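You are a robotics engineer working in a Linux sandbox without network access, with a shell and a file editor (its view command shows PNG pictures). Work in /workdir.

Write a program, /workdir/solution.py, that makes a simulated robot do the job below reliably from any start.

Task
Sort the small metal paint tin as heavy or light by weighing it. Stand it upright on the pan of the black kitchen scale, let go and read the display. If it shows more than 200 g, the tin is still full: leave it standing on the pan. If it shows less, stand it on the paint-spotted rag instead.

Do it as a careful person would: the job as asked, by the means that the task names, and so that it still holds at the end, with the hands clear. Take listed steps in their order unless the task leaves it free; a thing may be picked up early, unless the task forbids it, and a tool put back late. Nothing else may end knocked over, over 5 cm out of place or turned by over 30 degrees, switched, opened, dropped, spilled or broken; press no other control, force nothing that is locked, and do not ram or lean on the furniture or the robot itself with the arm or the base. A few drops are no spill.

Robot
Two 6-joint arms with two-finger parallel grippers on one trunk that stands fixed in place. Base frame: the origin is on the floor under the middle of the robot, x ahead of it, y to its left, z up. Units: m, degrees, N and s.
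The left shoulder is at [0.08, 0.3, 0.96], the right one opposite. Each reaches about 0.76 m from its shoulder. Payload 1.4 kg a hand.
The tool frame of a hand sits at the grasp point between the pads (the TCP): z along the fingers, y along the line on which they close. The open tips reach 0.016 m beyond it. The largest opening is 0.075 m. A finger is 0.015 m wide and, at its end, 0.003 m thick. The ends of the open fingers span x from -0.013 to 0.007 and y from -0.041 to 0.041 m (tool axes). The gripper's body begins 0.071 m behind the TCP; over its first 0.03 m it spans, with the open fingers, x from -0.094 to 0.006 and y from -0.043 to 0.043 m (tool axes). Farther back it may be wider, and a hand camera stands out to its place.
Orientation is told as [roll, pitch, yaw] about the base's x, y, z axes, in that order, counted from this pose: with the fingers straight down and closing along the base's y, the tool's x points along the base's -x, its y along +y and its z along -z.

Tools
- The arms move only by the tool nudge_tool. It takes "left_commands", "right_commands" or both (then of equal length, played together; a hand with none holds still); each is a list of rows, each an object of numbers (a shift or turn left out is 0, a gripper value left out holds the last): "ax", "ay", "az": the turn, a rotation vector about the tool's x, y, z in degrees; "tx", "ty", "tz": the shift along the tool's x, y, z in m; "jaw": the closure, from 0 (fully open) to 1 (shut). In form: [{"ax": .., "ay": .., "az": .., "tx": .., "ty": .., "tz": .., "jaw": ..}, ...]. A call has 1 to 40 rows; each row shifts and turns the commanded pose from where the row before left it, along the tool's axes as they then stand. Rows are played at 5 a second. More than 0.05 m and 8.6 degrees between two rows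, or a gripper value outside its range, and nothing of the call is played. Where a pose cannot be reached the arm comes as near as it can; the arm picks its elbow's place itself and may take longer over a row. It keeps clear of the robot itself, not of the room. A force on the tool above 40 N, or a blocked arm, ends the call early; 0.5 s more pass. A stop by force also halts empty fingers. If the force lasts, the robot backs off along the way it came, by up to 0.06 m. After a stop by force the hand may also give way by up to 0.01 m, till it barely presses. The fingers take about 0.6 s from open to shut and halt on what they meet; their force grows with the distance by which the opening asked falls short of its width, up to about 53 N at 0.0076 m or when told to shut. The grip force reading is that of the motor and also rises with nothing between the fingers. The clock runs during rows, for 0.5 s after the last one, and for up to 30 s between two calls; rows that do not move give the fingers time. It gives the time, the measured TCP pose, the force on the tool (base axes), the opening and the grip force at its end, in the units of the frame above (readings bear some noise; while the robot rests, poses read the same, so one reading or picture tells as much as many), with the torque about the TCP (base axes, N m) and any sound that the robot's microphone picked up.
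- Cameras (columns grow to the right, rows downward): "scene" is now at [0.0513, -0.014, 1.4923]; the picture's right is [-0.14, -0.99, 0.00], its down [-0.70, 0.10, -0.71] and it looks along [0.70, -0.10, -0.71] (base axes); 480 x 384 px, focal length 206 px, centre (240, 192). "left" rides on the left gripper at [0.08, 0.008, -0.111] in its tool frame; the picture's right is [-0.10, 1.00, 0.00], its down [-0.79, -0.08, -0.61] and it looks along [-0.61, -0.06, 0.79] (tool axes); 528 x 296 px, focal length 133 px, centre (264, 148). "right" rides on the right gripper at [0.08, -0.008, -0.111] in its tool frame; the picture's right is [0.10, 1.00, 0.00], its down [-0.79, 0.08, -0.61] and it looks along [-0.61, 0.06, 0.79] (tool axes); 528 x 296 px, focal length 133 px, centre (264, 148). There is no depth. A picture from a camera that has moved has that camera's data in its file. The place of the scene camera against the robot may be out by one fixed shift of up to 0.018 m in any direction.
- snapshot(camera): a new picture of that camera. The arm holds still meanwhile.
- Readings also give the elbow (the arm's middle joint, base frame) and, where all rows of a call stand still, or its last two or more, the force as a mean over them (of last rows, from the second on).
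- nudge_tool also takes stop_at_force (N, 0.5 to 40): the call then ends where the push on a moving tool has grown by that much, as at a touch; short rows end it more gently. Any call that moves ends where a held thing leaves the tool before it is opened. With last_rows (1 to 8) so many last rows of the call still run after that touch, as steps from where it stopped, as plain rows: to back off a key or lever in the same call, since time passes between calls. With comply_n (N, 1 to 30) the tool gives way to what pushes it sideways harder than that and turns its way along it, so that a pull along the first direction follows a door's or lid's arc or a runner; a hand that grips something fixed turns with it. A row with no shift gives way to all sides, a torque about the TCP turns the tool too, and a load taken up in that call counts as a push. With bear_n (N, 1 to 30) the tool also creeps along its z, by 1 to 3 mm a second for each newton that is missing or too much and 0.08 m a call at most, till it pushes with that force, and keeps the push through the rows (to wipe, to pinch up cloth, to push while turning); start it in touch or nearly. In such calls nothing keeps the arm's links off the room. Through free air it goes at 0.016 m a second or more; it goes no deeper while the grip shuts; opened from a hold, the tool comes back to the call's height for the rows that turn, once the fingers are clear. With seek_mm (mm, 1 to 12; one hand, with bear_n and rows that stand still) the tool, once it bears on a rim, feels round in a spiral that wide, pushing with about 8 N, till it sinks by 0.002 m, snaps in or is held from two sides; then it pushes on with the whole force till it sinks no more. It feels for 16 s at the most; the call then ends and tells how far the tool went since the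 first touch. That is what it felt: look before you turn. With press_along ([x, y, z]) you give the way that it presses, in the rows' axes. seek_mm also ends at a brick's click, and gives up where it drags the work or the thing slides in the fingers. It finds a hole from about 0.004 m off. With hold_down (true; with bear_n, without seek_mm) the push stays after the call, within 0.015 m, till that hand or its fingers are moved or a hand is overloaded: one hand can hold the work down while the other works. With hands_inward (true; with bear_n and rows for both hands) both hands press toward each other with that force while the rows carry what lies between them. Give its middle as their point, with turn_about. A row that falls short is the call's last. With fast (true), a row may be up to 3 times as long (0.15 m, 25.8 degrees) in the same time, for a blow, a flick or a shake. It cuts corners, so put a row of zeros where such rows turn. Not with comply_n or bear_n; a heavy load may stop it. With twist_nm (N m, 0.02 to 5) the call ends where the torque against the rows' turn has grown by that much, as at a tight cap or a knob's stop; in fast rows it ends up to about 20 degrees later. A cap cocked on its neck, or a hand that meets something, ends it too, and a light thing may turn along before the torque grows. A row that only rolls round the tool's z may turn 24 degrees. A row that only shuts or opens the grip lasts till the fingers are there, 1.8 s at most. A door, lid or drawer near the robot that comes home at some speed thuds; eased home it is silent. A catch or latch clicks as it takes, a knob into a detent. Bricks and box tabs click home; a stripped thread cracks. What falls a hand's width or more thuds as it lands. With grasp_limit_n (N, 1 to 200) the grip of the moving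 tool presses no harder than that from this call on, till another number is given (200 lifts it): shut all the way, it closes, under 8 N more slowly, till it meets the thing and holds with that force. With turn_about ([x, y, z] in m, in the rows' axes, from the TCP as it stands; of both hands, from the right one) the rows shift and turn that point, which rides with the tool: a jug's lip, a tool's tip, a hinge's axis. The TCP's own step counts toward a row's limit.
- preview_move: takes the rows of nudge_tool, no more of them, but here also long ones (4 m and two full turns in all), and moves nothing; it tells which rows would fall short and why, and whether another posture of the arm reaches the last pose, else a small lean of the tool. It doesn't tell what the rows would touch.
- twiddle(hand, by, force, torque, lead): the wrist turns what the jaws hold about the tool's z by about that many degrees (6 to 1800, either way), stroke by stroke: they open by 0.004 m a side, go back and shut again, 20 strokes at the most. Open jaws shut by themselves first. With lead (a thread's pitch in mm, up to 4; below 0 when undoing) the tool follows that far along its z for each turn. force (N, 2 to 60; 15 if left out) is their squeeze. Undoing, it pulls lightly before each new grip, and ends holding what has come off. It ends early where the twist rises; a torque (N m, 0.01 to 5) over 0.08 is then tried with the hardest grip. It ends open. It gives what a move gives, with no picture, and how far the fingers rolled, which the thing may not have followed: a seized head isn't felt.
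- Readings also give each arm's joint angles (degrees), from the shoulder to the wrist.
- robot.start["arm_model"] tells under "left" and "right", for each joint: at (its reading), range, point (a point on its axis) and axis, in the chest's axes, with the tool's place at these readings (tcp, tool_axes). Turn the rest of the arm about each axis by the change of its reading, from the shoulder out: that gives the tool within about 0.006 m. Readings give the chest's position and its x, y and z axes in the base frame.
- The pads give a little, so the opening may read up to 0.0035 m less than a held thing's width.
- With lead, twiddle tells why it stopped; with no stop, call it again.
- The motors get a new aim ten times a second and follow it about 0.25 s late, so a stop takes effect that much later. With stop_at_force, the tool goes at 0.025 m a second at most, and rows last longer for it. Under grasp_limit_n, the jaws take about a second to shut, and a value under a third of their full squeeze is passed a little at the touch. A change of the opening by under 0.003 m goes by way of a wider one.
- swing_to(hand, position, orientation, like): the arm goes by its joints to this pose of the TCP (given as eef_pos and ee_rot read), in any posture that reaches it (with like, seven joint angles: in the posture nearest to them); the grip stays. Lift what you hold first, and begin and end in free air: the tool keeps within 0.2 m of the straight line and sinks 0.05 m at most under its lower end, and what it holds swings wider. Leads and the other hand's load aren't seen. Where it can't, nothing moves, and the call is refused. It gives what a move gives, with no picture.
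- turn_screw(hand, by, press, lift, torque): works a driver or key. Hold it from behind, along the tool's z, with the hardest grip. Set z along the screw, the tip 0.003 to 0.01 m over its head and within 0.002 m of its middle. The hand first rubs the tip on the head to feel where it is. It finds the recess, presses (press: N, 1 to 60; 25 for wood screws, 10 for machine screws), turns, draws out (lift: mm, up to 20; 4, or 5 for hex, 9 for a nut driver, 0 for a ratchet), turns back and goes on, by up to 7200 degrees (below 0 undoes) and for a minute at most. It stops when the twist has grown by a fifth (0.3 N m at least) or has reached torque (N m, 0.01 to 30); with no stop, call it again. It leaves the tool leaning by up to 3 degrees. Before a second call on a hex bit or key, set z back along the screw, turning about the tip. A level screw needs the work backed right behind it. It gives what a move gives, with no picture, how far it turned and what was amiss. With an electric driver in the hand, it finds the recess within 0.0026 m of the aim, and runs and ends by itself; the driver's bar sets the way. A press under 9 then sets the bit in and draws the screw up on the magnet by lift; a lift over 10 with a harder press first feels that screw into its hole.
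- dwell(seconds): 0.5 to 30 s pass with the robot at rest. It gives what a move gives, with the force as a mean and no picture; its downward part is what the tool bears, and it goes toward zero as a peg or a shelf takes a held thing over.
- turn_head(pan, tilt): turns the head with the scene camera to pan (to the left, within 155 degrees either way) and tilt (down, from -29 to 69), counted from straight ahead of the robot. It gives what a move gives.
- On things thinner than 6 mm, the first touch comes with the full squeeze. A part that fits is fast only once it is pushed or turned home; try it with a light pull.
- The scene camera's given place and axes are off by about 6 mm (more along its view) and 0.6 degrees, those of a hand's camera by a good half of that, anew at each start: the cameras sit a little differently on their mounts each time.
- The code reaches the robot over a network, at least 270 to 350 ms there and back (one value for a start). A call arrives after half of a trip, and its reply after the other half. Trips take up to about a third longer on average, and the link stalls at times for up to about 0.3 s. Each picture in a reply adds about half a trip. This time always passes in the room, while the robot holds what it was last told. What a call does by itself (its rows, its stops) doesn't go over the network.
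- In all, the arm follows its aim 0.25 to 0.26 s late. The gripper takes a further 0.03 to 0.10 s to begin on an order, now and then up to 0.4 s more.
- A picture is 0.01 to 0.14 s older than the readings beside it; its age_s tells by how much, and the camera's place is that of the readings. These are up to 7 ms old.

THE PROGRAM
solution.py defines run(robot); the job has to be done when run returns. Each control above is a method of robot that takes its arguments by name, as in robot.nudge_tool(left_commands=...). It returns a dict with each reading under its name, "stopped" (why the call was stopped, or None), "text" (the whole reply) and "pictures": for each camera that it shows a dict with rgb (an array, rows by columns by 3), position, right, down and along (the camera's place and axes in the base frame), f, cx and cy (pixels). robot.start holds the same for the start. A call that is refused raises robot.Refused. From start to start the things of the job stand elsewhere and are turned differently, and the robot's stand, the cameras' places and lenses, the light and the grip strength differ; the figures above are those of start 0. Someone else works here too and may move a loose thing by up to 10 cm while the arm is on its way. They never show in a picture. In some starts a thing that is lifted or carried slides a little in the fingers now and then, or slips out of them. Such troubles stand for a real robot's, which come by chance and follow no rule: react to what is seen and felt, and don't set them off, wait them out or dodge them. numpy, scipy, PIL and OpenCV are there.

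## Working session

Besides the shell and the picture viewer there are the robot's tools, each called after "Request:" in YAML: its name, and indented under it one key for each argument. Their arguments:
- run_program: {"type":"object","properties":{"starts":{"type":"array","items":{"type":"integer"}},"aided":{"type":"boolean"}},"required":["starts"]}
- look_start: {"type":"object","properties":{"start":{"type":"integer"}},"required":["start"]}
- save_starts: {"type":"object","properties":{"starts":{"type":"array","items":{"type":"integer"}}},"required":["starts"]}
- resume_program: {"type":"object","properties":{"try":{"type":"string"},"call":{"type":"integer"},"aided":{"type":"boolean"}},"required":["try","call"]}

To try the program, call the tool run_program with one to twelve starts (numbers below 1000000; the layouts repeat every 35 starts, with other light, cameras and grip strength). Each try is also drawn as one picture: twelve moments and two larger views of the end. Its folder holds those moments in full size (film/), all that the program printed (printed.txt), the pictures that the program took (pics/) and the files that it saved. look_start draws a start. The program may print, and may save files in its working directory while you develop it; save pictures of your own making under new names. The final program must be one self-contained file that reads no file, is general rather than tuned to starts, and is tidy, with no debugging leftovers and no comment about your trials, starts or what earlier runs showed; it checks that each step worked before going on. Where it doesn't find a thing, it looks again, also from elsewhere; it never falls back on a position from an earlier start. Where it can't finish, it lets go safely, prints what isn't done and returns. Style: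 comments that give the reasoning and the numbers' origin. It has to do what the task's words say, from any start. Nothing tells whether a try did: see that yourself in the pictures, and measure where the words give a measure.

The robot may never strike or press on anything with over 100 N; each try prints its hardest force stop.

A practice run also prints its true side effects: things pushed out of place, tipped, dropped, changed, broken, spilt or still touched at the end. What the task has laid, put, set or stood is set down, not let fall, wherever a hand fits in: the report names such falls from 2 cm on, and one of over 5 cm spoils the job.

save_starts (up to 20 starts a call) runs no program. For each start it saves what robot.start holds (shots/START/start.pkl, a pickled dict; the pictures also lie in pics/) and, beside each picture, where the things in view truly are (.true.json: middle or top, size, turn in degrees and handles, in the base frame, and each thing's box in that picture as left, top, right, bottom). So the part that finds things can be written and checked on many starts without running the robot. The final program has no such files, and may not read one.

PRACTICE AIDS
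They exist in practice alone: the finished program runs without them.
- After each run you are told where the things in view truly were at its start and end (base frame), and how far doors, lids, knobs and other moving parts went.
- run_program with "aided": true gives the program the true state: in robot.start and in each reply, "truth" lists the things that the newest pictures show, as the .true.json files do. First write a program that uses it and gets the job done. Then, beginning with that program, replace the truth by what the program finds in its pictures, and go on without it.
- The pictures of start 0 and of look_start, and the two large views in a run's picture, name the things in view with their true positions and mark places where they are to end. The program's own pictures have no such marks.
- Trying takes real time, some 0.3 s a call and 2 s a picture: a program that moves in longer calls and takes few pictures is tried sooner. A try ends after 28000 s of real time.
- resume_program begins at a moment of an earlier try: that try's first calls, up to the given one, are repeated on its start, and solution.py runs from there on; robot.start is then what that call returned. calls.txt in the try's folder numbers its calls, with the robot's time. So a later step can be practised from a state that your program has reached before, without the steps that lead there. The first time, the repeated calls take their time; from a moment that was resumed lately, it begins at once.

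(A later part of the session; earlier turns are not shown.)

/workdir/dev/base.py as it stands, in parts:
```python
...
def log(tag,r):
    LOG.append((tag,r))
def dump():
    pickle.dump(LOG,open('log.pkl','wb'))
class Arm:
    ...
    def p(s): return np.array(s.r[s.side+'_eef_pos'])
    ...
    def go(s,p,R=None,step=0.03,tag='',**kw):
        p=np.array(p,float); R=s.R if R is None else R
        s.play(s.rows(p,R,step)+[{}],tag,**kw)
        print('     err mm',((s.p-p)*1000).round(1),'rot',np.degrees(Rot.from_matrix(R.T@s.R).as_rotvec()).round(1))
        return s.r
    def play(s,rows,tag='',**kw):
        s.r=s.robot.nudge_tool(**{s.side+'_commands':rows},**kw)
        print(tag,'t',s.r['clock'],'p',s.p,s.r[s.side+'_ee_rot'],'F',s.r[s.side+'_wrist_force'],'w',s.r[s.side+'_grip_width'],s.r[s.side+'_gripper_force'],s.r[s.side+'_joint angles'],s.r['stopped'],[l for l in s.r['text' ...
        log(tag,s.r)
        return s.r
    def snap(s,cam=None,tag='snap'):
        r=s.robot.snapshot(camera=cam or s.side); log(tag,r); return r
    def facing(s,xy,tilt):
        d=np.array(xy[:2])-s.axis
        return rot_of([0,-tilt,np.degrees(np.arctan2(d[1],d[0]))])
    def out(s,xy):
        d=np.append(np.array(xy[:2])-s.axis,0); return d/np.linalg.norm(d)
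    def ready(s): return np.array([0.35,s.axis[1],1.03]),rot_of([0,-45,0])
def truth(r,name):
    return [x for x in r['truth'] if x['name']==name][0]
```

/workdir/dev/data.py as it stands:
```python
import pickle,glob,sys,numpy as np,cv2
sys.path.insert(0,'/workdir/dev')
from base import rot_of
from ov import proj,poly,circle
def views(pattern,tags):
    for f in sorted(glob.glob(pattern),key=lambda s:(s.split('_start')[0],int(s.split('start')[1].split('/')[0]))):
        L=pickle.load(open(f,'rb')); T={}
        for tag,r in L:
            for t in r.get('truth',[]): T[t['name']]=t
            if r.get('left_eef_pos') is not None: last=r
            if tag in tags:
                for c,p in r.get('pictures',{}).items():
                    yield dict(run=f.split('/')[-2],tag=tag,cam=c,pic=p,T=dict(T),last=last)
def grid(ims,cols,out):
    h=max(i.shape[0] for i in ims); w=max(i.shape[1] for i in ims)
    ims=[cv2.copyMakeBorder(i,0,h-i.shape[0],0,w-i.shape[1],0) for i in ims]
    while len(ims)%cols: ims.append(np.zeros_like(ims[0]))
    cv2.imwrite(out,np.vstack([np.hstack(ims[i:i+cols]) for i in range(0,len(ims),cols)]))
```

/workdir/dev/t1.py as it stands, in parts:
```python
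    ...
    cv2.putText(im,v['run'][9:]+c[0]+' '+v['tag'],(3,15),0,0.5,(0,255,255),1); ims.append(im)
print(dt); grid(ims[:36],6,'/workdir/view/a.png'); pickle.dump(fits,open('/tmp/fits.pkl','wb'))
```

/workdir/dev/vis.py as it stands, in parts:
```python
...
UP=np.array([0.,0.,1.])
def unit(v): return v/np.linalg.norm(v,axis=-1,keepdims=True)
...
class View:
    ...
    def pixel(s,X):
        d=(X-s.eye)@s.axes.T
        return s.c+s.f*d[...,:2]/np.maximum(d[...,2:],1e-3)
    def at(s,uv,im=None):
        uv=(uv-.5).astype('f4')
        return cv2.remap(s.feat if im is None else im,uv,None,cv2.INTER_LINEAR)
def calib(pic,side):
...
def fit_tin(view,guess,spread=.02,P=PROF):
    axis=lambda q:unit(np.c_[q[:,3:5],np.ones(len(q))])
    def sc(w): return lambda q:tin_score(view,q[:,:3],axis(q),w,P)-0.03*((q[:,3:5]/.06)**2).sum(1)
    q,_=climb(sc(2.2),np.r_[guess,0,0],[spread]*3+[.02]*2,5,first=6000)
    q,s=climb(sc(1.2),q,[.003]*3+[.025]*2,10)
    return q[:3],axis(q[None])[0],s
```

View /workdir/view/a.png

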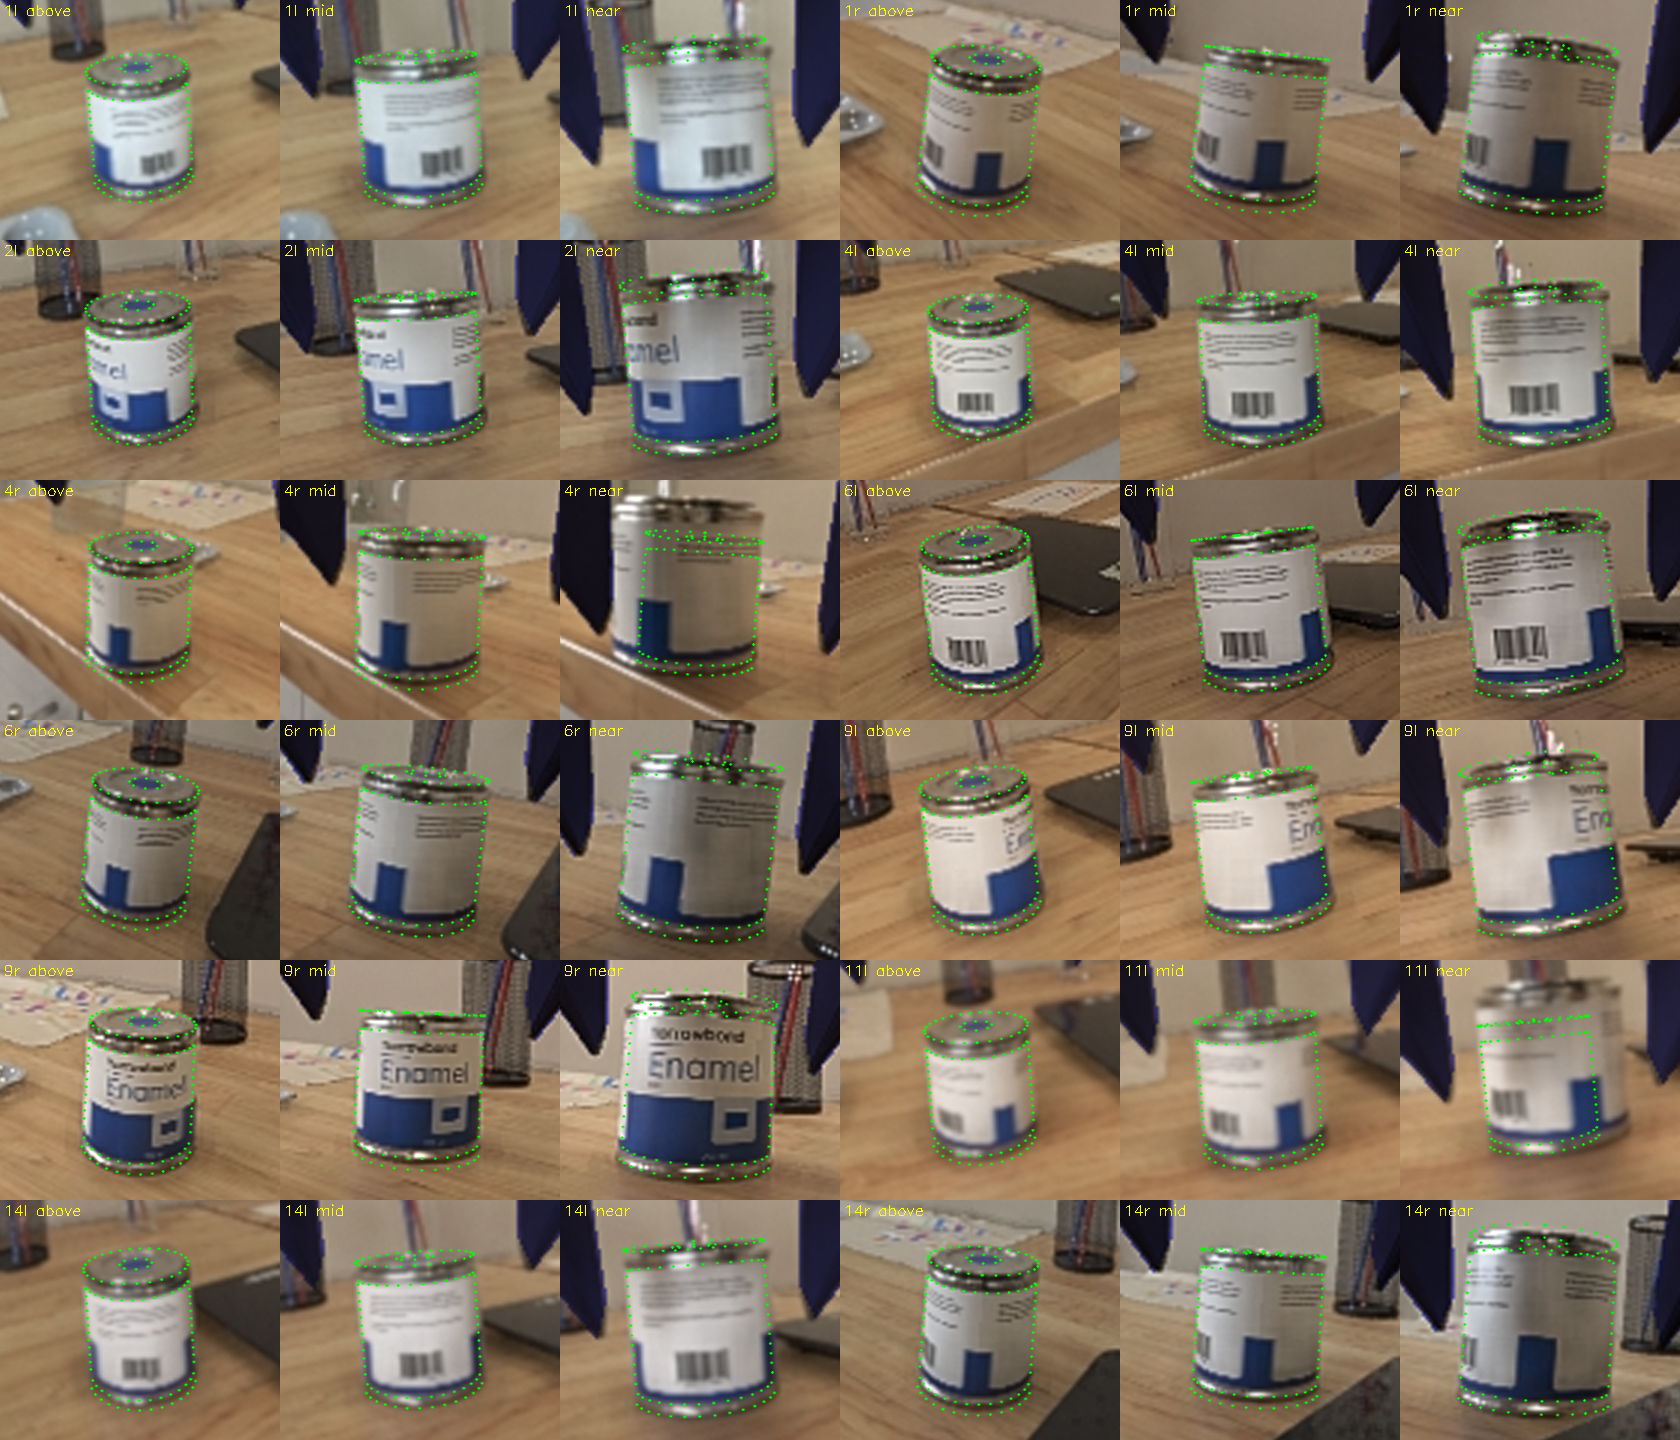

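```bash
cd /workdir; cat > dev/t2.py <<'E'
import sys; sys.path.insert(0,'/workdir/dev')
from data import *; from vis import *
fits=pickle.load(open('/tmp/fits.pkl','rb'))
# unroll the label from near/mid views to read off the profile
rows=[];prof=[]
for V,foot,ax,tag,key in fits:
    if tag!='near' or key in (('006_start4','right'),('006_start11','left')): continue
    to=V.eye-foot; e1=unit(to-(to@ax)*ax); e2=np.cross(ax,e1)
    z=np.arange(.085,-.01,-.00025)[:,None,None]; y=np.arange(-.045,.045,.00025)[None,:,None]
    X=foot+z*ax+y*e2+0.0065*e1
    rows.append(V.at(V.pixel(X),V.rgb).astype('f4'))
    ph=np.linspace(-.6,.6,30)[None,:,None]
    X=foot+z*ax+.035*(np.cos(ph)*e1+np.sin(ph)*e2); prof.append(V.at(V.pixel(X),V.rgb).astype('f4').mean(1))
m=np.mean(rows,0)[:,:,::-1].astype('u1'); p=np.repeat(np.mean(prof,0)[:,None,::-1],100,1).astype('u1')
im=cv2.resize(np.hstack([m,p,rows[7][:,:,::-1].astype('u1')]),None,fx=2,fy=2,interpolation=cv2.INTER_CUBIC)
for y in (-.036,.036):
    for o in (0,920): c=int((y+.045)/.000125)+o; cv2.line(im,(c,0),(c,40),(0,255,0)); cv2.line(im,(c,700),(c,760),(0,255,0))
for z in np.arange(0,.08,.005): r=int((.085-z)/.000125); cv2.line(im,(720,r),(740,r),(0,255,0)); cv2.putText(im,'%d'%round(z*1000),(742,r+4),0,.4,(0,255,0))
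cv2.imwrite('/workdir/view/a.png',im)
E
python3 dev/t2.py
cat > dev/e3.py <<'E'
def run(robot):
    try: work(robot)
    finally: dump()
def settle(a,p,R,tol=(.004,.001,.003),n=6,tag='settle'):
    for i in range(n):
        y=a.R[:,1]*[1,1,0]; y=unit(y); B=np.array([np.cross(y,UP),y,UP]); e=B@(p-a.p); e[np.abs(e)<tol]=0
        if not e.any(): break
        a.go(a.p+e@B,a.R,tag=tag)
def work(robot):
    log('start',robot.start)
    A={k:Arm(robot,k) for k in ('left','right')}
    for a in A.values(): a.go(*a.ready(),tag='ready')
    log('head',robot.turn_head(pan=5,tilt=45))
    r=A['left'].snap('scene',tag='scene')
    pan=np.array(truth(r,'kitchen scale pan')['top']); tin=np.array(truth(r,'small enamel tin')['centre'])
    a=min(A.values(),key=lambda a:max(np.linalg.norm(q[:2]-a.axis) for q in (pan,tin)))
    far=max(np.linalg.norm(q[:2]-a.axis) for q in (pan,tin))
    tilt=50 if far<0.645 else 58
    sh=calib(robot.start['pictures'][a.side],a.side)[0]
    foot=np.array([tin[0],tin[1],.88])
    def look(tag,spread):
        r=a.snap(tag=tag); V=View(r['pictures'][a.side],sh,a.side)
        f,ax,s=fit_tin(V,foot,spread); y=V.R[:,1]; B=np.array([unit(np.cross(y,UP)),y,UP])
        t=truth(r,'small enamel tin')
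        say(tag,'rel',(B@(f-V.tcp)*1000).round(1),'ax',np.degrees(B@ax)[:2].round(1),round(s,2),'true',t['centre'],t['tilt'],'tcp',V.tcp.round(4),'F',a.r[a.side+'_wrist_force'])
        return f+a.p-V.tcp,ax
    R=a.facing(foot,tilt); d=a.out(foot)
    a.go(foot-0.13*d+[0,0,0.14],R,tag='above'); foot,ax=look('above',.015)
    for back,tag in ((.075,'near'),(.04,'mouth')):
        d=a.out(foot); R=a.facing(foot,tilt); lean=(ax@R[:,1])*R[:,1]
        R=Rot.from_rotvec(np.cross(UP,lean)).as_matrix()@R
        a.go(foot-back*d+.047*ax,R,tag=tag,step=.015)
        settle(a,foot-back*d+.047*ax,R)
        for k in range(4):
            foot,ax=look(tag,.004)
            g=foot-back*d+.047*ax
            if abs((g-a.p)@R[:,1])<.0012 and abs(g[2]-a.p[2])<.004: break
            settle(a,g,R)
    a.go(a.p+d*((foot-a.p)@d+.008),tag='in',step=.006); foot,ax=look('in',.004)
    a.play([{'jaw':1}],tag='shut',grasp_limit_n=30); say('shut',a.r[a.side+'_grip_width'],a.r[a.side+'_gripper_force']); look('shut',.003)
    z0=a.p[2]; g=a.p+[0,0,.035]; a.go(g,tag='lift',step=.01); settle(a,g,a.R); foot[2]+=.035; look('lift',.003)
    d2=a.out(pan); R2=Rot.from_rotvec(UP*np.arcsin(np.cross(d,d2)[2])).as_matrix()@a.R
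    g=np.array([pan[0],pan[1],g[2]+.003])-.005*d2; a.go(g,R2,tag='carry',step=.02); foot=a.p-[0,0,.047]-.008*d2; look('carry',.003); settle(a,g,R2);  foot=a.p-[0,0,.047]-.008*d2; look('over',.003); a.snap('scene',tag='scene2')
    for k in range(7):
        a.go(a.p-[0,0,.006],tag='down',step=.003); foot=a.p-[0,0,.047]-.008*d2; look('down',.002)
    a.play([{'jaw':0}],tag='open'); look('open',.003)
    a.go(a.p-.06*d2+[0,0,.015],tag='out',step=.01); look('out',.004)
    a.go(a.p-.01*d2+[0,0,.06],a.facing(pan,40),tag='read',step=.02); look('read',.004)
    a.go(*a.ready(),tag='ready'); a.snap('scene',tag='scene3')
E
python3 - <<'E'
s=open('/workdir/dev/base.py').read()
s=s.replace("print(","note(").replace("LOG=[]","LOG=[]\ndef note(*a): print(*a,file=open('notes.txt','a'))\ndef say(*a): note('##',*a)")
open('/workdir/dev/base.py','w').write(s)
E
cat dev/base.py dev/vis.py dev/e3.py > solution.py
```

```text
(no output)
```

View /workdir/view/a.png

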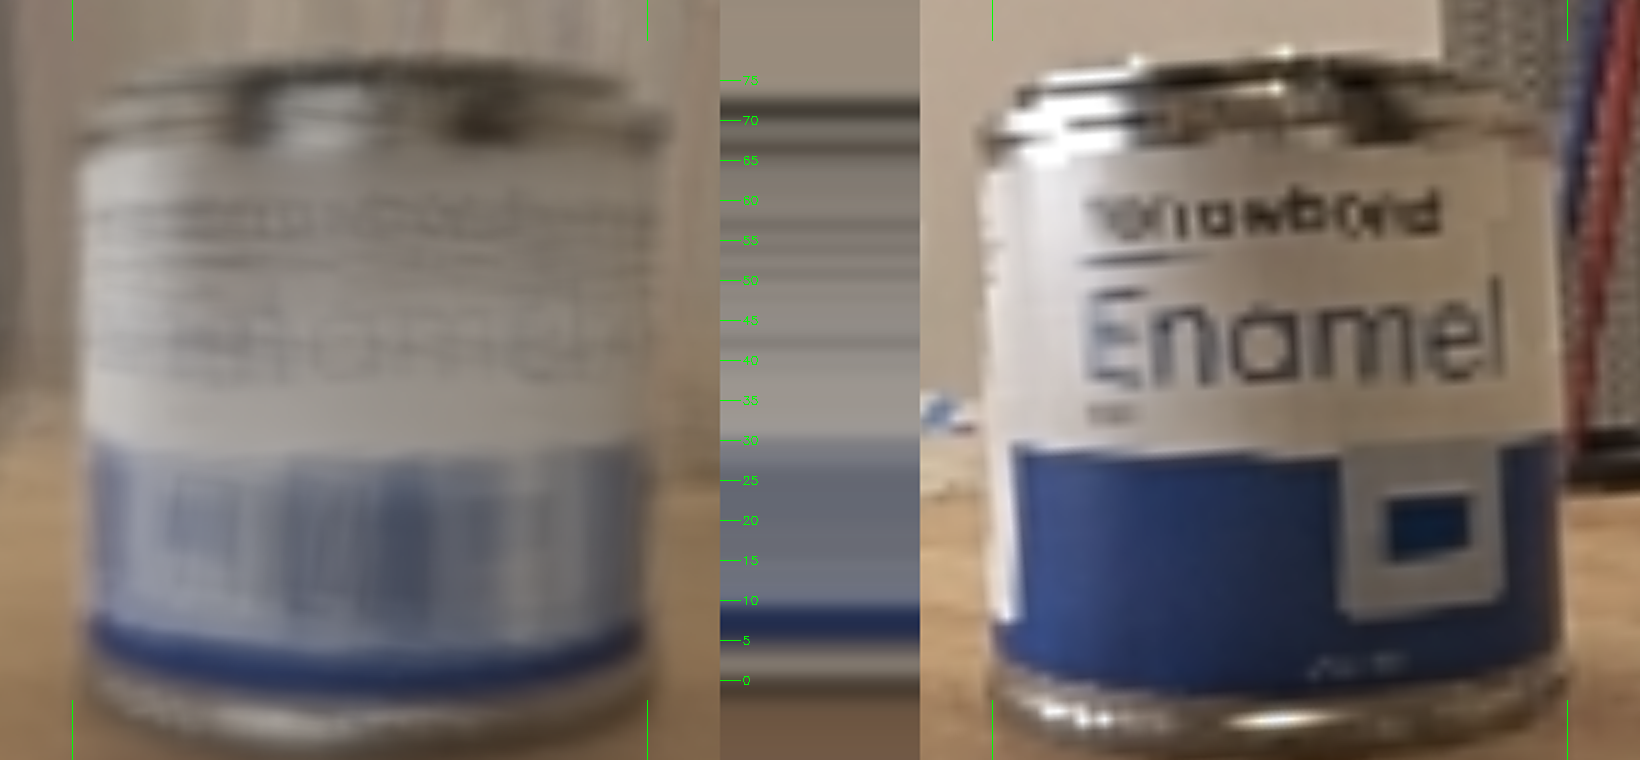

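Request:
run_program:
  starts: [0,4]
  aided: true

```text
start 0: the program ran to its end; ended at 74 s after 56 calls; force stops 0; side effects: none; picture: runs/007_start0/film.png
truly, at the start (base frame, m): small enamel tin middle [0.535, 0.139, 0.905], turned -119.0 degrees; kitchen scale pan top [0.584, -0.09, 0.888], turned -90.0 degrees; paint palette middle [0.546, 0.25, 0.875], turned 0.0 degrees; kitchen scale tare button middle [0.48, -0.145, 0.889], slid to -0.0 (shut 0.0, open 0.002); measuring jug middle [0.546, 0.43, 0.942], turned 90.0 degrees; lid middle [0.535, 0.139, 0.943], turned -119.0 degrees; painted sheet middle [0.63, -0.41, 0.87], its own corners [[0.696, -0.52, 0.87], [0.711, -0.31, 0.871], [0.564, -0.3, 0.87], [0.549, -0.51, 0.87]], 100% lying open; kitchen scale middle [0.566, -0.09, 0.879], turned -90.0 degrees; left cupboard door middle [0.509, 0.349, 0.491], turned to 0.0 degrees (shut 0.0, open 108.0); top drawer middle [0.694, -0.57, 0.744], slid to 0.0 (shut 0.0, open 0.445)
truly, at the end (base frame, m): small enamel tin middle [0.584, -0.089, 0.923], turned -141.0 degrees; kitchen scale pan top [0.584, -0.094, 0.888], turned -89.0 degrees; kitchen scale tare button middle [0.481, -0.15, 0.889], slid to -0.0 (shut 0.0, open 0.002); measuring jug middle [0.546, 0.43, 0.942], turned 90.0 degrees; paint palette middle [0.546, 0.25, 0.875], turned 0.0 degrees; lid middle [0.584, -0.089, 0.961], turned -141.0 degrees; kitchen scale middle [0.566, -0.094, 0.879], turned -89.0 degrees; painted sheet middle [0.63, -0.41, 0.87], its own corners [[0.696, -0.52, 0.87], [0.711, -0.31, 0.871], [0.564, -0.3, 0.87], [0.549, -0.51, 0.87]], 100% lying open
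truly, parts that move: kitchen scale tare button slides from 0 (shut) to 2 (open) mm: -0 at the start, -0 to -0 on the way, -0 at the end; left cupboard door turns from 0 (shut) to 108 (open) degrees: 0 at the start, 0 to 0 on the way, 0 at the end; top drawer slides from 0 (shut) to 445 (open) mm: 0 at the start, 0 to 0 on the way, 0 at the end; right cupboard door turns from 0 (shut) to 108 (open) degrees: 0 at the start, 0 to 0 on the way, 0 at the end

start 4: the program ran to its end; ended at 86 s after 65 calls; force stops 0; side effects: none; picture: runs/007_start4/film.png
truly, at the start (base frame, m): small enamel tin middle [0.507, 0.09, 0.905], turned 114.0 degrees; kitchen scale pan top [0.688, -0.159, 0.888], turned -90.0 degrees; kitchen scale tare button middle [0.584, -0.214, 0.889], slid to -0.0 (shut 0.0, open 0.002); lid middle [0.507, 0.09, 0.943], turned 114.0 degrees; painted sheet middle [0.63, -0.41, 0.87], its own corners [[0.696, -0.52, 0.87], [0.711, -0.31, 0.871], [0.564, -0.3, 0.87], [0.549, -0.51, 0.87]], 100% lying open; measuring jug middle [0.65, 0.361, 0.942], turned 90.0 degrees; paint palette middle [0.65, 0.181, 0.875], turned 0.0 degrees; kitchen scale middle [0.67, -0.159, 0.879], turned -90.0 degrees; left cupboard door middle [0.509, 0.349, 0.491], turned to 0.0 degrees (shut 0.0, open 108.0); top drawer middle [0.694, -0.57, 0.744], slid to 0.0 (shut 0.0, open 0.445)
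truly, at the end (base frame, m): small enamel tin middle [0.51, 0.092, 0.905], turned 125.0 degrees; kitchen scale pan top [0.688, -0.159, 0.888], turned -90.0 degrees; kitchen scale tare button middle [0.584, -0.214, 0.889], slid to -0.0 (shut 0.0, open 0.002); lid middle [0.51, 0.092, 0.943], turned 125.0 degrees; measuring jug middle [0.65, 0.361, 0.942], turned 90.0 degrees; painted sheet middle [0.63, -0.41, 0.87], its own corners [[0.696, -0.52, 0.87], [0.711, -0.31, 0.871], [0.564, -0.3, 0.87], [0.549, -0.51, 0.87]], 100% lying open; paint palette middle [0.65, 0.181, 0.875], turned 0.0 degrees; kitchen scale middle [0.67, -0.159, 0.879], turned -90.0 degrees
truly, parts that move: kitchen scale tare button slides from 0 (shut) to 2 (open) mm: -0 at the start, -0 to -0 on the way, -0 at the end; left cupboard door turns from 0 (shut) to 108 (open) degrees: 0 at the start, 0 to 0 on the way, 0 at the end; top drawer slides from 0 (shut) to 445 (open) mm: 0 at the start, 0 to 0 on the way, 0 at the end; right cupboard door turns from 0 (shut) to 108 (open) degrees: 0 at the start, 0 to 0 on the way, 0 at the end
```

```bash
cd /workdir; for s in 0 4; do grep '##' runs/007_start$s/notes.txt | sed 's/  */ /g'; echo; done; grep -v '##' runs/007_start4/notes.txt | sed 's/  */ /g' | cut -c1-150| sed -n 7,50p
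python3 - <<'E'
import sys; sys.path.insert(0,'/workdir/dev')
from data import *
ims=[]
for v in views('/workdir/runs/007_*/log.pkl',('mouth','in','shut','lift','over','open','out','read')):
    im=v['pic']['rgb'][40:270,150:380,::-1] if v['tag'] not in ('read','over','out') else v['pic']['rgb'][:,:,::-1]
    k=1.7 if v['tag'] not in ('read','over','out') else 0.75
    im=cv2.resize(im[::-1,::-1],None,fx=k,fy=k,interpolation=cv2.INTER_CUBIC)
    cv2.putText(im,v['run'][9:]+v['cam'][0]+' '+v['tag'],(3,15),0,0.5,(0,255,255),1); ims.append(im)
print(len(ims)); grid(ims[:15],5,'/workdir/view/a.png')
E
```

```text
## above rel [ 139.3 14.5 -149.5] ax [-0.7 -2.9] 2.77 true [0.535, 0.139, 0.905] 0 tcp [0.438 0.0463 1.0193] F [-3.5, -3.3, -1.0]
## near rel [ 68.8 -9. -45. ] ax [-0.8 -0.8] 2.38 true [0.535, 0.139, 0.905] 0 tcp [0.4792 0.0976 0.9188] F [-3.7, -4.0, 0.6]
## near rel [ 74.1 -0.4 -46.7] ax [ 0.2 -1.3] 2.08 true [0.535, 0.139, 0.905] 0 tcp [0.4818 0.0879 0.9211] F [0.6, -0.1, -2.8]
## mouth rel [ 36.5 -0.6 -46.7] ax [-0.4 -0.5] 2.33 true [0.535, 0.139, 0.905] 0 tcp [0.5083 0.1124 0.9209] F [0.2, 0.4, 2.0]
## in rel [ -1. -2.9 -46.7] ax [1.9 2. ] 1.72 true [0.535, 0.139, 0.905] 0 tcp [0.5403 0.142 0.9183] F [-5.9, -5.3, -1.0]
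## shut 0.0705 26.0
## shut rel [ -1.7 -3.4 -46.5] ax [1.7 2.3] 1.76 true [0.535, 0.139, 0.906] 0 tcp [0.5403 0.142 0.9183] F [-4.5, -3.1, 0.5]
## lift rel [ -3.7 -3.3 -46.4] ax [4.3 2.4] 1.62 true [0.534, 0.138, 0.941] 4 tcp [0.54 0.1415 0.9551] F [0.4, -0.7, -0.8]
## carry rel [-10.7 -0.4 -43.7] ax [2.6 1. ] 1.95 true [0.567, -0.087, 0.925] 2 tcp [ 0.5758 -0.0864 0.9368] F [2.1, 1.8, -3.2]
## over rel [-10. -0.1 -43.7] ax [2.3 0.7] 1.81 true [0.573, -0.093, 0.948] 2 tcp [ 0.5811 -0.0923 0.9592] F [-0.2, 0.5, -0.8]
## down rel [-10.1 -0.1 -43.9] ax [2.5 0.6] 1.78 true [0.574, -0.093, 0.943] 2 tcp [ 0.582 -0.0926 0.9545] F [-0.4, -0.3, -0.5]
## down rel [-10.2 -0.3 -44. ] ax [2.3 0.8] 1.8 true [0.574, -0.093, 0.938] 2 tcp [ 0.5827 -0.0921 0.9496] F [0.8, 0.5, -1.3]
## down rel [-10.3 -0.1 -44. ] ax [2.4 0.7] 1.87 true [0.575, -0.093, 0.931] 2 tcp [ 0.583 -0.0924 0.9428] F [0.5, -0.4, -0.8]
## down rel [-10.1 -0.3 -43.8] ax [1.9 0.9] 1.93 true [0.575, -0.093, 0.926] 2 tcp [ 0.5837 -0.0917 0.937 ] F [-0.4, 0.7, -0.6]
## down rel [-10.2 -0.7 -44.4] ax [2.1 1.1] 1.92 true [0.578, -0.092, 0.925] 2 tcp [ 0.5861 -0.091 0.9359] F [-0.4, 0.4, -0.8]
## down rel [ -9.7 -0.8 -44.6] ax [1.3 1.2] 1.92 true [0.581, -0.091, 0.925] 2 tcp [ 0.5886 -0.0903 0.9359] F [-0.5, -0.7, 0.8]
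## down rel [ -9.5 -0.9 -44.3] ax [1.1 2.4] 1.93 true [0.583, -0.09, 0.925] 2 tcp [ 0.5913 -0.0894 0.9357] F [-1.2, -0.3, 2.7]
## open rel [-12.8 -0.3 -48.5] ax [2.1 1.6] 1.98 true [0.584, -0.089, 0.923] 0 tcp [ 0.5941 -0.0883 0.9387] F [-0.3, -0.8, 1.8]
## out rel [ 46.7 -1.6 -54.9] ax [-0.3 3.1] 2.42 true [0.584, -0.089, 0.923] 0 tcp [ 0.5405 -0.1093 0.9456] F [3.3, 2.3, -0.3]
## read rel [ 57.1 7. -121.8] ax [-1.7 -1.7] 3.07 true [0.584, -0.089, 0.923] 0 tcp [ 0.5295 -0.1147 1.0126] F [-5.0, -1.7, -2.4]

## above rel [ 142.4 22.7 -125.6] ax [-2.3 1.3] 2.91 true [0.507, 0.09, 0.905] 0 tcp [4.0900e-01 1.0000e-03 1.0217e+00] F [-2.7, -2.9, -2.1]
## near rel [ 67.7 0.6 -53.7] ax [-1.2 0.1] 2.09 true [0.507, 0.09, 0.905] 0 tcp [0.4462 0.0592 0.9446] F [-3.5, -3.6, -0.7]
## near rel [ 75.4 0.7 -43.4] ax [-1. 0.1] 2.05 true [0.507, 0.09, 0.905] 0 tcp [0.4408 0.0555 0.9358] F [0.5, -0.1, -2.3]
## mouth rel [ 43. -0.9 -48.9] ax [-1.2 -1.1] 1.98 true [0.507, 0.09, 0.905] 0 tcp [0.4675 0.0818 0.9384] F [-0.4, -0.4, 1.2]
## mouth rel [ 43.3 -0.7 -46.6] ax [-1.7 -1.5] 1.94 true [0.507, 0.09, 0.905] 0 tcp [0.4678 0.0805 0.9365] F [-0.8, -0.6, 0.8]
## mouth rel [ 43.3 -1.1 -46.1] ax [-2.5 -1. ] 1.95 true [0.507, 0.09, 0.905] 0 tcp [0.4688 0.0791 0.9365] F [0.3, 0.8, 0.9]
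## mouth rel [ 42.1 -1.8 -44.8] ax [-3.1 0.9] 1.91 true [0.507, 0.09, 0.905] 0 tcp [0.4695 0.0783 0.9363] F [0.4, 1.4, 1.5]
## in rel [-12.1 -0.4 -47.1] ax [-0. -1.3] 1.85 true [0.507, 0.09, 0.905] 0 tcp [0.5064 0.1111 0.9366] F [-5.4, -4.4, -1.5]
## shut 0.0696 29.5
## shut rel [-13. 0.6 -48. ] ax [ 1.9 -0.4] 1.93 true [0.507, 0.091, 0.905] 0 tcp [0.5067 0.1115 0.9366] F [-4.6, -4.3, -0.3]
## lift rel [ -9.8 0.3 -67.6] ax [ 0.3 -0.9] 1.32 true [0.508, 0.093, 0.905] 0 tcp [0.5068 0.1118 0.9777] F [4.5, 4.2, 3.3]
## carry rel [ -8.9 8.3 -52.2] ax [-0.1 -2.3] 0.38 true [0.51, 0.092, 0.905] 0 tcp [ 0.6756 -0.1681 0.96 ] F [-5.2, -0.1, -0.4]
## over rel [ 6.4 16.9 -55.1] ax [ 0.4 -2.3] 0.5 true [0.51, 0.092, 0.905] 0 tcp [ 0.6819 -0.1592 0.9763] F [2.2, 1.2, 2.3]
## down rel [ -5.5 16.6 -43.9] ax [-0.8 -7.6] 0.37 true [0.51, 0.092, 0.905] 0 tcp [ 0.6803 -0.1595 0.9591] F [5.1, 0.7, 1.9]
## down rel [-12.8 14.3 -47.7] ax [ 0.8 -4.3] 0.32 true [0.51, 0.092, 0.905] 0 tcp [ 0.6793 -0.1591 0.9463] F [2.2, 0.5, -0.5]
## down rel [-12.4 18.7 -42.5] ax [ 0.5 -2.3] 0.42 true [0.51, 0.092, 0.905] 0 tcp [ 0.6805 -0.1589 0.9423] F [7.8, 1.8, 1.0]
## down rel [ -0.1 33.9 -42.7] ax [ 0.7 -4.4] 0.74 true [0.51, 0.092, 0.905] 0 tcp [ 0.681 -0.1586 0.9375] F [8.2, 2.3, 1.2]
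## down rel [ -8.7 -22.9 -54.7] ax [-0.2 -5.7] 0.62 true [0.51, 0.092, 0.905] 0 tcp [ 0.6804 -0.1582 0.9303] F [7.4, 1.3, 1.0]
## down rel [ -3.6 8.2 -39.1] ax [ 0.2 -4.9] 0.29 true [0.51, 0.092, 0.905] 0 tcp [ 0.6797 -0.1585 0.9237] F [6.9, 1.1, 0.2]
## down rel [ -8.3 32.2 -46.5] ax [ 0.6 -1.4] 0.82 true [0.51, 0.092, 0.905] 0 tcp [ 0.6819 -0.1581 0.9217] F [6.9, 1.3, 0.3]
## open rel [ 5.8 2.1 -60.7] ax [ 0.8 -4.4] 1.14 true [0.51, 0.092, 0.905] 0 tcp [ 0.683 -0.1616 0.9236] F [-1.8, -1.4, -1.4]
## out rel [ 55. 17. -64.4] ax [ 0.9 -3.9] 0.49 true [0.51, 0.092, 0.905] 0 tcp [ 0.6227 -0.1744 0.9346] F [5.9, 2.2, 0.6]
## read rel [ 72.4 -20.5 -127.5] ax [0.7 1.2] 0.32 true [0.51, 0.092, 0.905] 0 tcp [ 0.6116 -0.1721 1.0036] F [-7.8, -1.4, -2.9]

near t 12.8 p [0.446 0.0591 0.9449] [-2.1, -49.9, 44.4] F [-4.1, -5.0, -0.3] w 0.075 0.0 [43.4, 24.3, 0.0, 95.0, 10.8, 91.4, -0.6] None []
 err mm [-0.5 0.9 2. ] rot [-0.5 0.1 0.3]
settle t 14.1 p [0.4464 0.059 0.9449] [-2.2, -50.0, 44.4] F [-3.5, -3.6, -0.7] w 0.075 0.1 [43.4, 24.3, 0.0, 95.0, 10.7, 91.4, -0.6] None []
 err mm [-0.3 0.7 0. ] rot [ 0.1 -0.1 0. ]
settle t 16.0 p [0.4428 0.056 0.9331] [-2.2, -49.6, 44.4] F [2.6, 2.8, 0.3] w 0.075 0.1 [43.4, 24.3, 0.0, 97.6, 8.5, 91.4, -0.6] None []
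 err mm [ 2.5 2.6 -5.1] rot [ 0. 0.4 -0. ]
settle t 17.3 p [0.4421 0.0559 0.9331] [-2.2, -49.5, 44.4] F [0.8, 0.5, -1.6] w 0.075 0.1 [43.5, 24.3, 0.0, 97.5, 8.7, 91.5, -0.6] None []
 err mm [-0.7 -0.1 -5.1] rot [ 0. 0.1 -0. ]
settle t 18.5 p [0.4413 0.0551 0.9359] [-2.2, -49.1, 44.4] F [0.5, -0.1, -2.3] w 0.075 0.0 [43.5, 24.0, 0.0, 97.1, 9.8, 91.5, -0.6] None []
 err mm [-0.8 -0.8 -2.3] rot [-0. 0.4 -0. ]
mouth t 20.9 p [0.4673 0.08 0.9547] [-2.6, -51.4, 45.1] F [-3.2, -3.9, -0.8] w 0.075 0.1 [43.5, 29.4, 0.0, 86.2, 13.0, 91.4, -1.0] None []
 err mm [ 1.1 0.8 15.2] rot [-0.1 -1.4 -0.2]
settle t 22.2 p [0.4684 0.0815 0.9453] [-2.6, -51.7, 45.1] F [0.1, -0.2, 1.8] w 0.075 0.0 [43.6, 30.1, 0.0, 87.4, 10.8, 91.4, -1.0] None []
 err mm [1.1 1.5 5.8] rot [ 0. -0.3 0. ]
settle t 23.4 p [0.468 0.0815 0.9386] [-2.6, -51.5, 45.1] F [-0.4, -0.4, 1.2] w 0.075 0.1 [43.6, 30.5, 0.0, 88.1, 9.8, 91.4, -1.0] None []
 err mm [-0.4 0. -0.9] rot [-0. 0.2 -0. ]
settle t 25.4 p [0.4682 0.0803 0.9369] [-2.8, -51.4, 45.2] F [-0.8, -0.6, 0.8] w 0.075 0.1 [43.5, 30.5, 0.0, 88.5, 9.6, 91.4, -1.1] None []
 err mm [-1. 0.1 -1.7] rot [ 0.1 0.1 -0.1]
settle t 27.4 p [0.4691 0.079 0.9368] [-3.0, -51.3, 45.4] F [0.3, 0.8, 0.9] w 0.075 0.1 [43.3, 30.5, 0.0, 88.5, 9.6, 91.3, -1.3] None []
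 err mm [-0.4 0.1 -0.1] rot [ 0. 0.1 -0.1]
settle t 29.4 p [0.4694 0.0785 0.9365] [-3.0, -51.3, 45.5] F [-1.7, 0.0, 1.9] w 0.075 0.1 [43.2, 30.5, 0.0, 88.5, 9.5, 91.3, -1.4] None []
 err mm [-0.9 0.8 -0.3] rot [-0.1 -0. -0.1]
settle t 30.6 p [0.4699 0.0783 0.9363] [-3.0, -51.3, 45.5] F [0.4, 1.4, 1.5] w 0.075 0.0 [43.2, 30.5, 0.0, 88.6, 9.5, 91.2, -1.5] None []
 err mm [-0.3 0.7 -0.2] rot [0. 0. 0.]
in t 34.2 p [0.507 0.1108 0.9367] [-3.1, -51.7, 45.6] F [-5.4, -4.4, -1.5] w 0.075 0.0 [43.0, 41.8, 0.0, 70.3, 16.1, 91.0, -1.6] None []
 err mm [ 0.4 -1.6 0.4] rot [ 0. -0.4 -0. ]
shut t 36.3 p [0.5073 0.1111 0.9368] [-3.3, -51.7, 45.7] F [-4.6, -4.3, -0.3] w 0.0696 29.5 [43.1, 41.9, 0.0, 70.2, 16.1, 91.2, -1.6] None []
lift t 38.8 p [0.5004 0.1043 0.9498] [-2.8, -47.9, 45.3] F [-6.7, -5.3, -5.6] w 0.0696 29.9 [43.0, 42.0, 0.0, 64.6, 25.4, 91.1, -1.6] None []
 err mm [ -6.9 -6.8 -22. ] rot [-0.2 3.8 0.1]
settle t 41.1 p [0.5124 0.1176 0.9876] [-2.9, -50.7, 45.7] F [6.8, 5.9, 3.2] w 0.0303 0.2 [43.0, 44.9, 0.0, 52.7, 31.5, 90.8, -1.7] stopped in row 2 (
 err mm [ 4.9 6.7 15.8] rot [-0.2 -2.8 -0.1]
settle t 42.1 p [0.5116 0.1157 0.9853] [-2.8, -50.5, 45.6] F [-5.3, -4.7, -2.7] w 0.0002 2.1 [43.0, 44.6, 0.0, 53.8, 31.1, 90.7, -1.7] stopped in row 
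 err mm [ 4.3 4.6 13.5] rot [-0. 0.2 0.1]
settle t 43.4 p [0.5103 0.1169 0.9785] [-2.9, -52.1, 45.8] F [4.9, 4.8, 4.1] w 0.0002 6.9 [43.1, 42.6, 0.0, 59.7, 25.6, 90.8, -1.6] None []
 err mm [3.3 5.5 6.7] rot [-0.1 -1.6 -0. ]
settle t 44.7 p [0.509 0.1128 0.9784] [-3.0, -53.2, 45.7] F [4.6, 5.2, 3.3] w 0.0002 6.5 [42.9, 40.5, 0.0, 64.0, 22.2, 90.8, -1.7] None []
 err mm [1.7 1.7 6.6] rot [ 0.2 -1.1 0.1]
settle t 46.0 p [0.5123 0.1157 0.9782] [-3.1, -54.5, 45.8] F [5.5, 4.4, 3.9] w 0.0002 7.2 [42.9, 40.6, 0.0, 64.8, 20.0, 90.8, -1.7] None []
 err mm [3.3 2.9 6.4] rot [ 0. -1.3 0. ]
settle t 47.3 p [0.5075 0.1117 0.9778] [-3.2, -55.4, 45.8] F [4.5, 4.2, 3.3] w 0.0002 6.9 [43.0, 38.2, 0.0, 69.5, 16.8, 90.8, -1.6] None []
 err mm [0.1 0.7 6. ] rot [ 0.1 -0.9 0. ]
carry t 52.4 p [ 0.6762 -0.1683 0.9603] [-6.8, -51.5, 19.1] F [-5.2, -0.1, -0.4] w 0.0002 7.1 [12.8, 48.0, 0.0, 54.3, 25.9, 91.9, -3.9] None []
 err mm [ -6.9 -8.2 -14.5] rot [ 0.7 3.7 -2.4]
settle t 54.3 p [ 0.6817 -0.1643 0.9699] [-6.8, -50.7, 18.8] F [-6.9, -2.5, -2.7] w 0.0002 6.8 [13.2, 51.6, 0.0, 45.1, 32.3, 92.5, -3.5] None []
19
```

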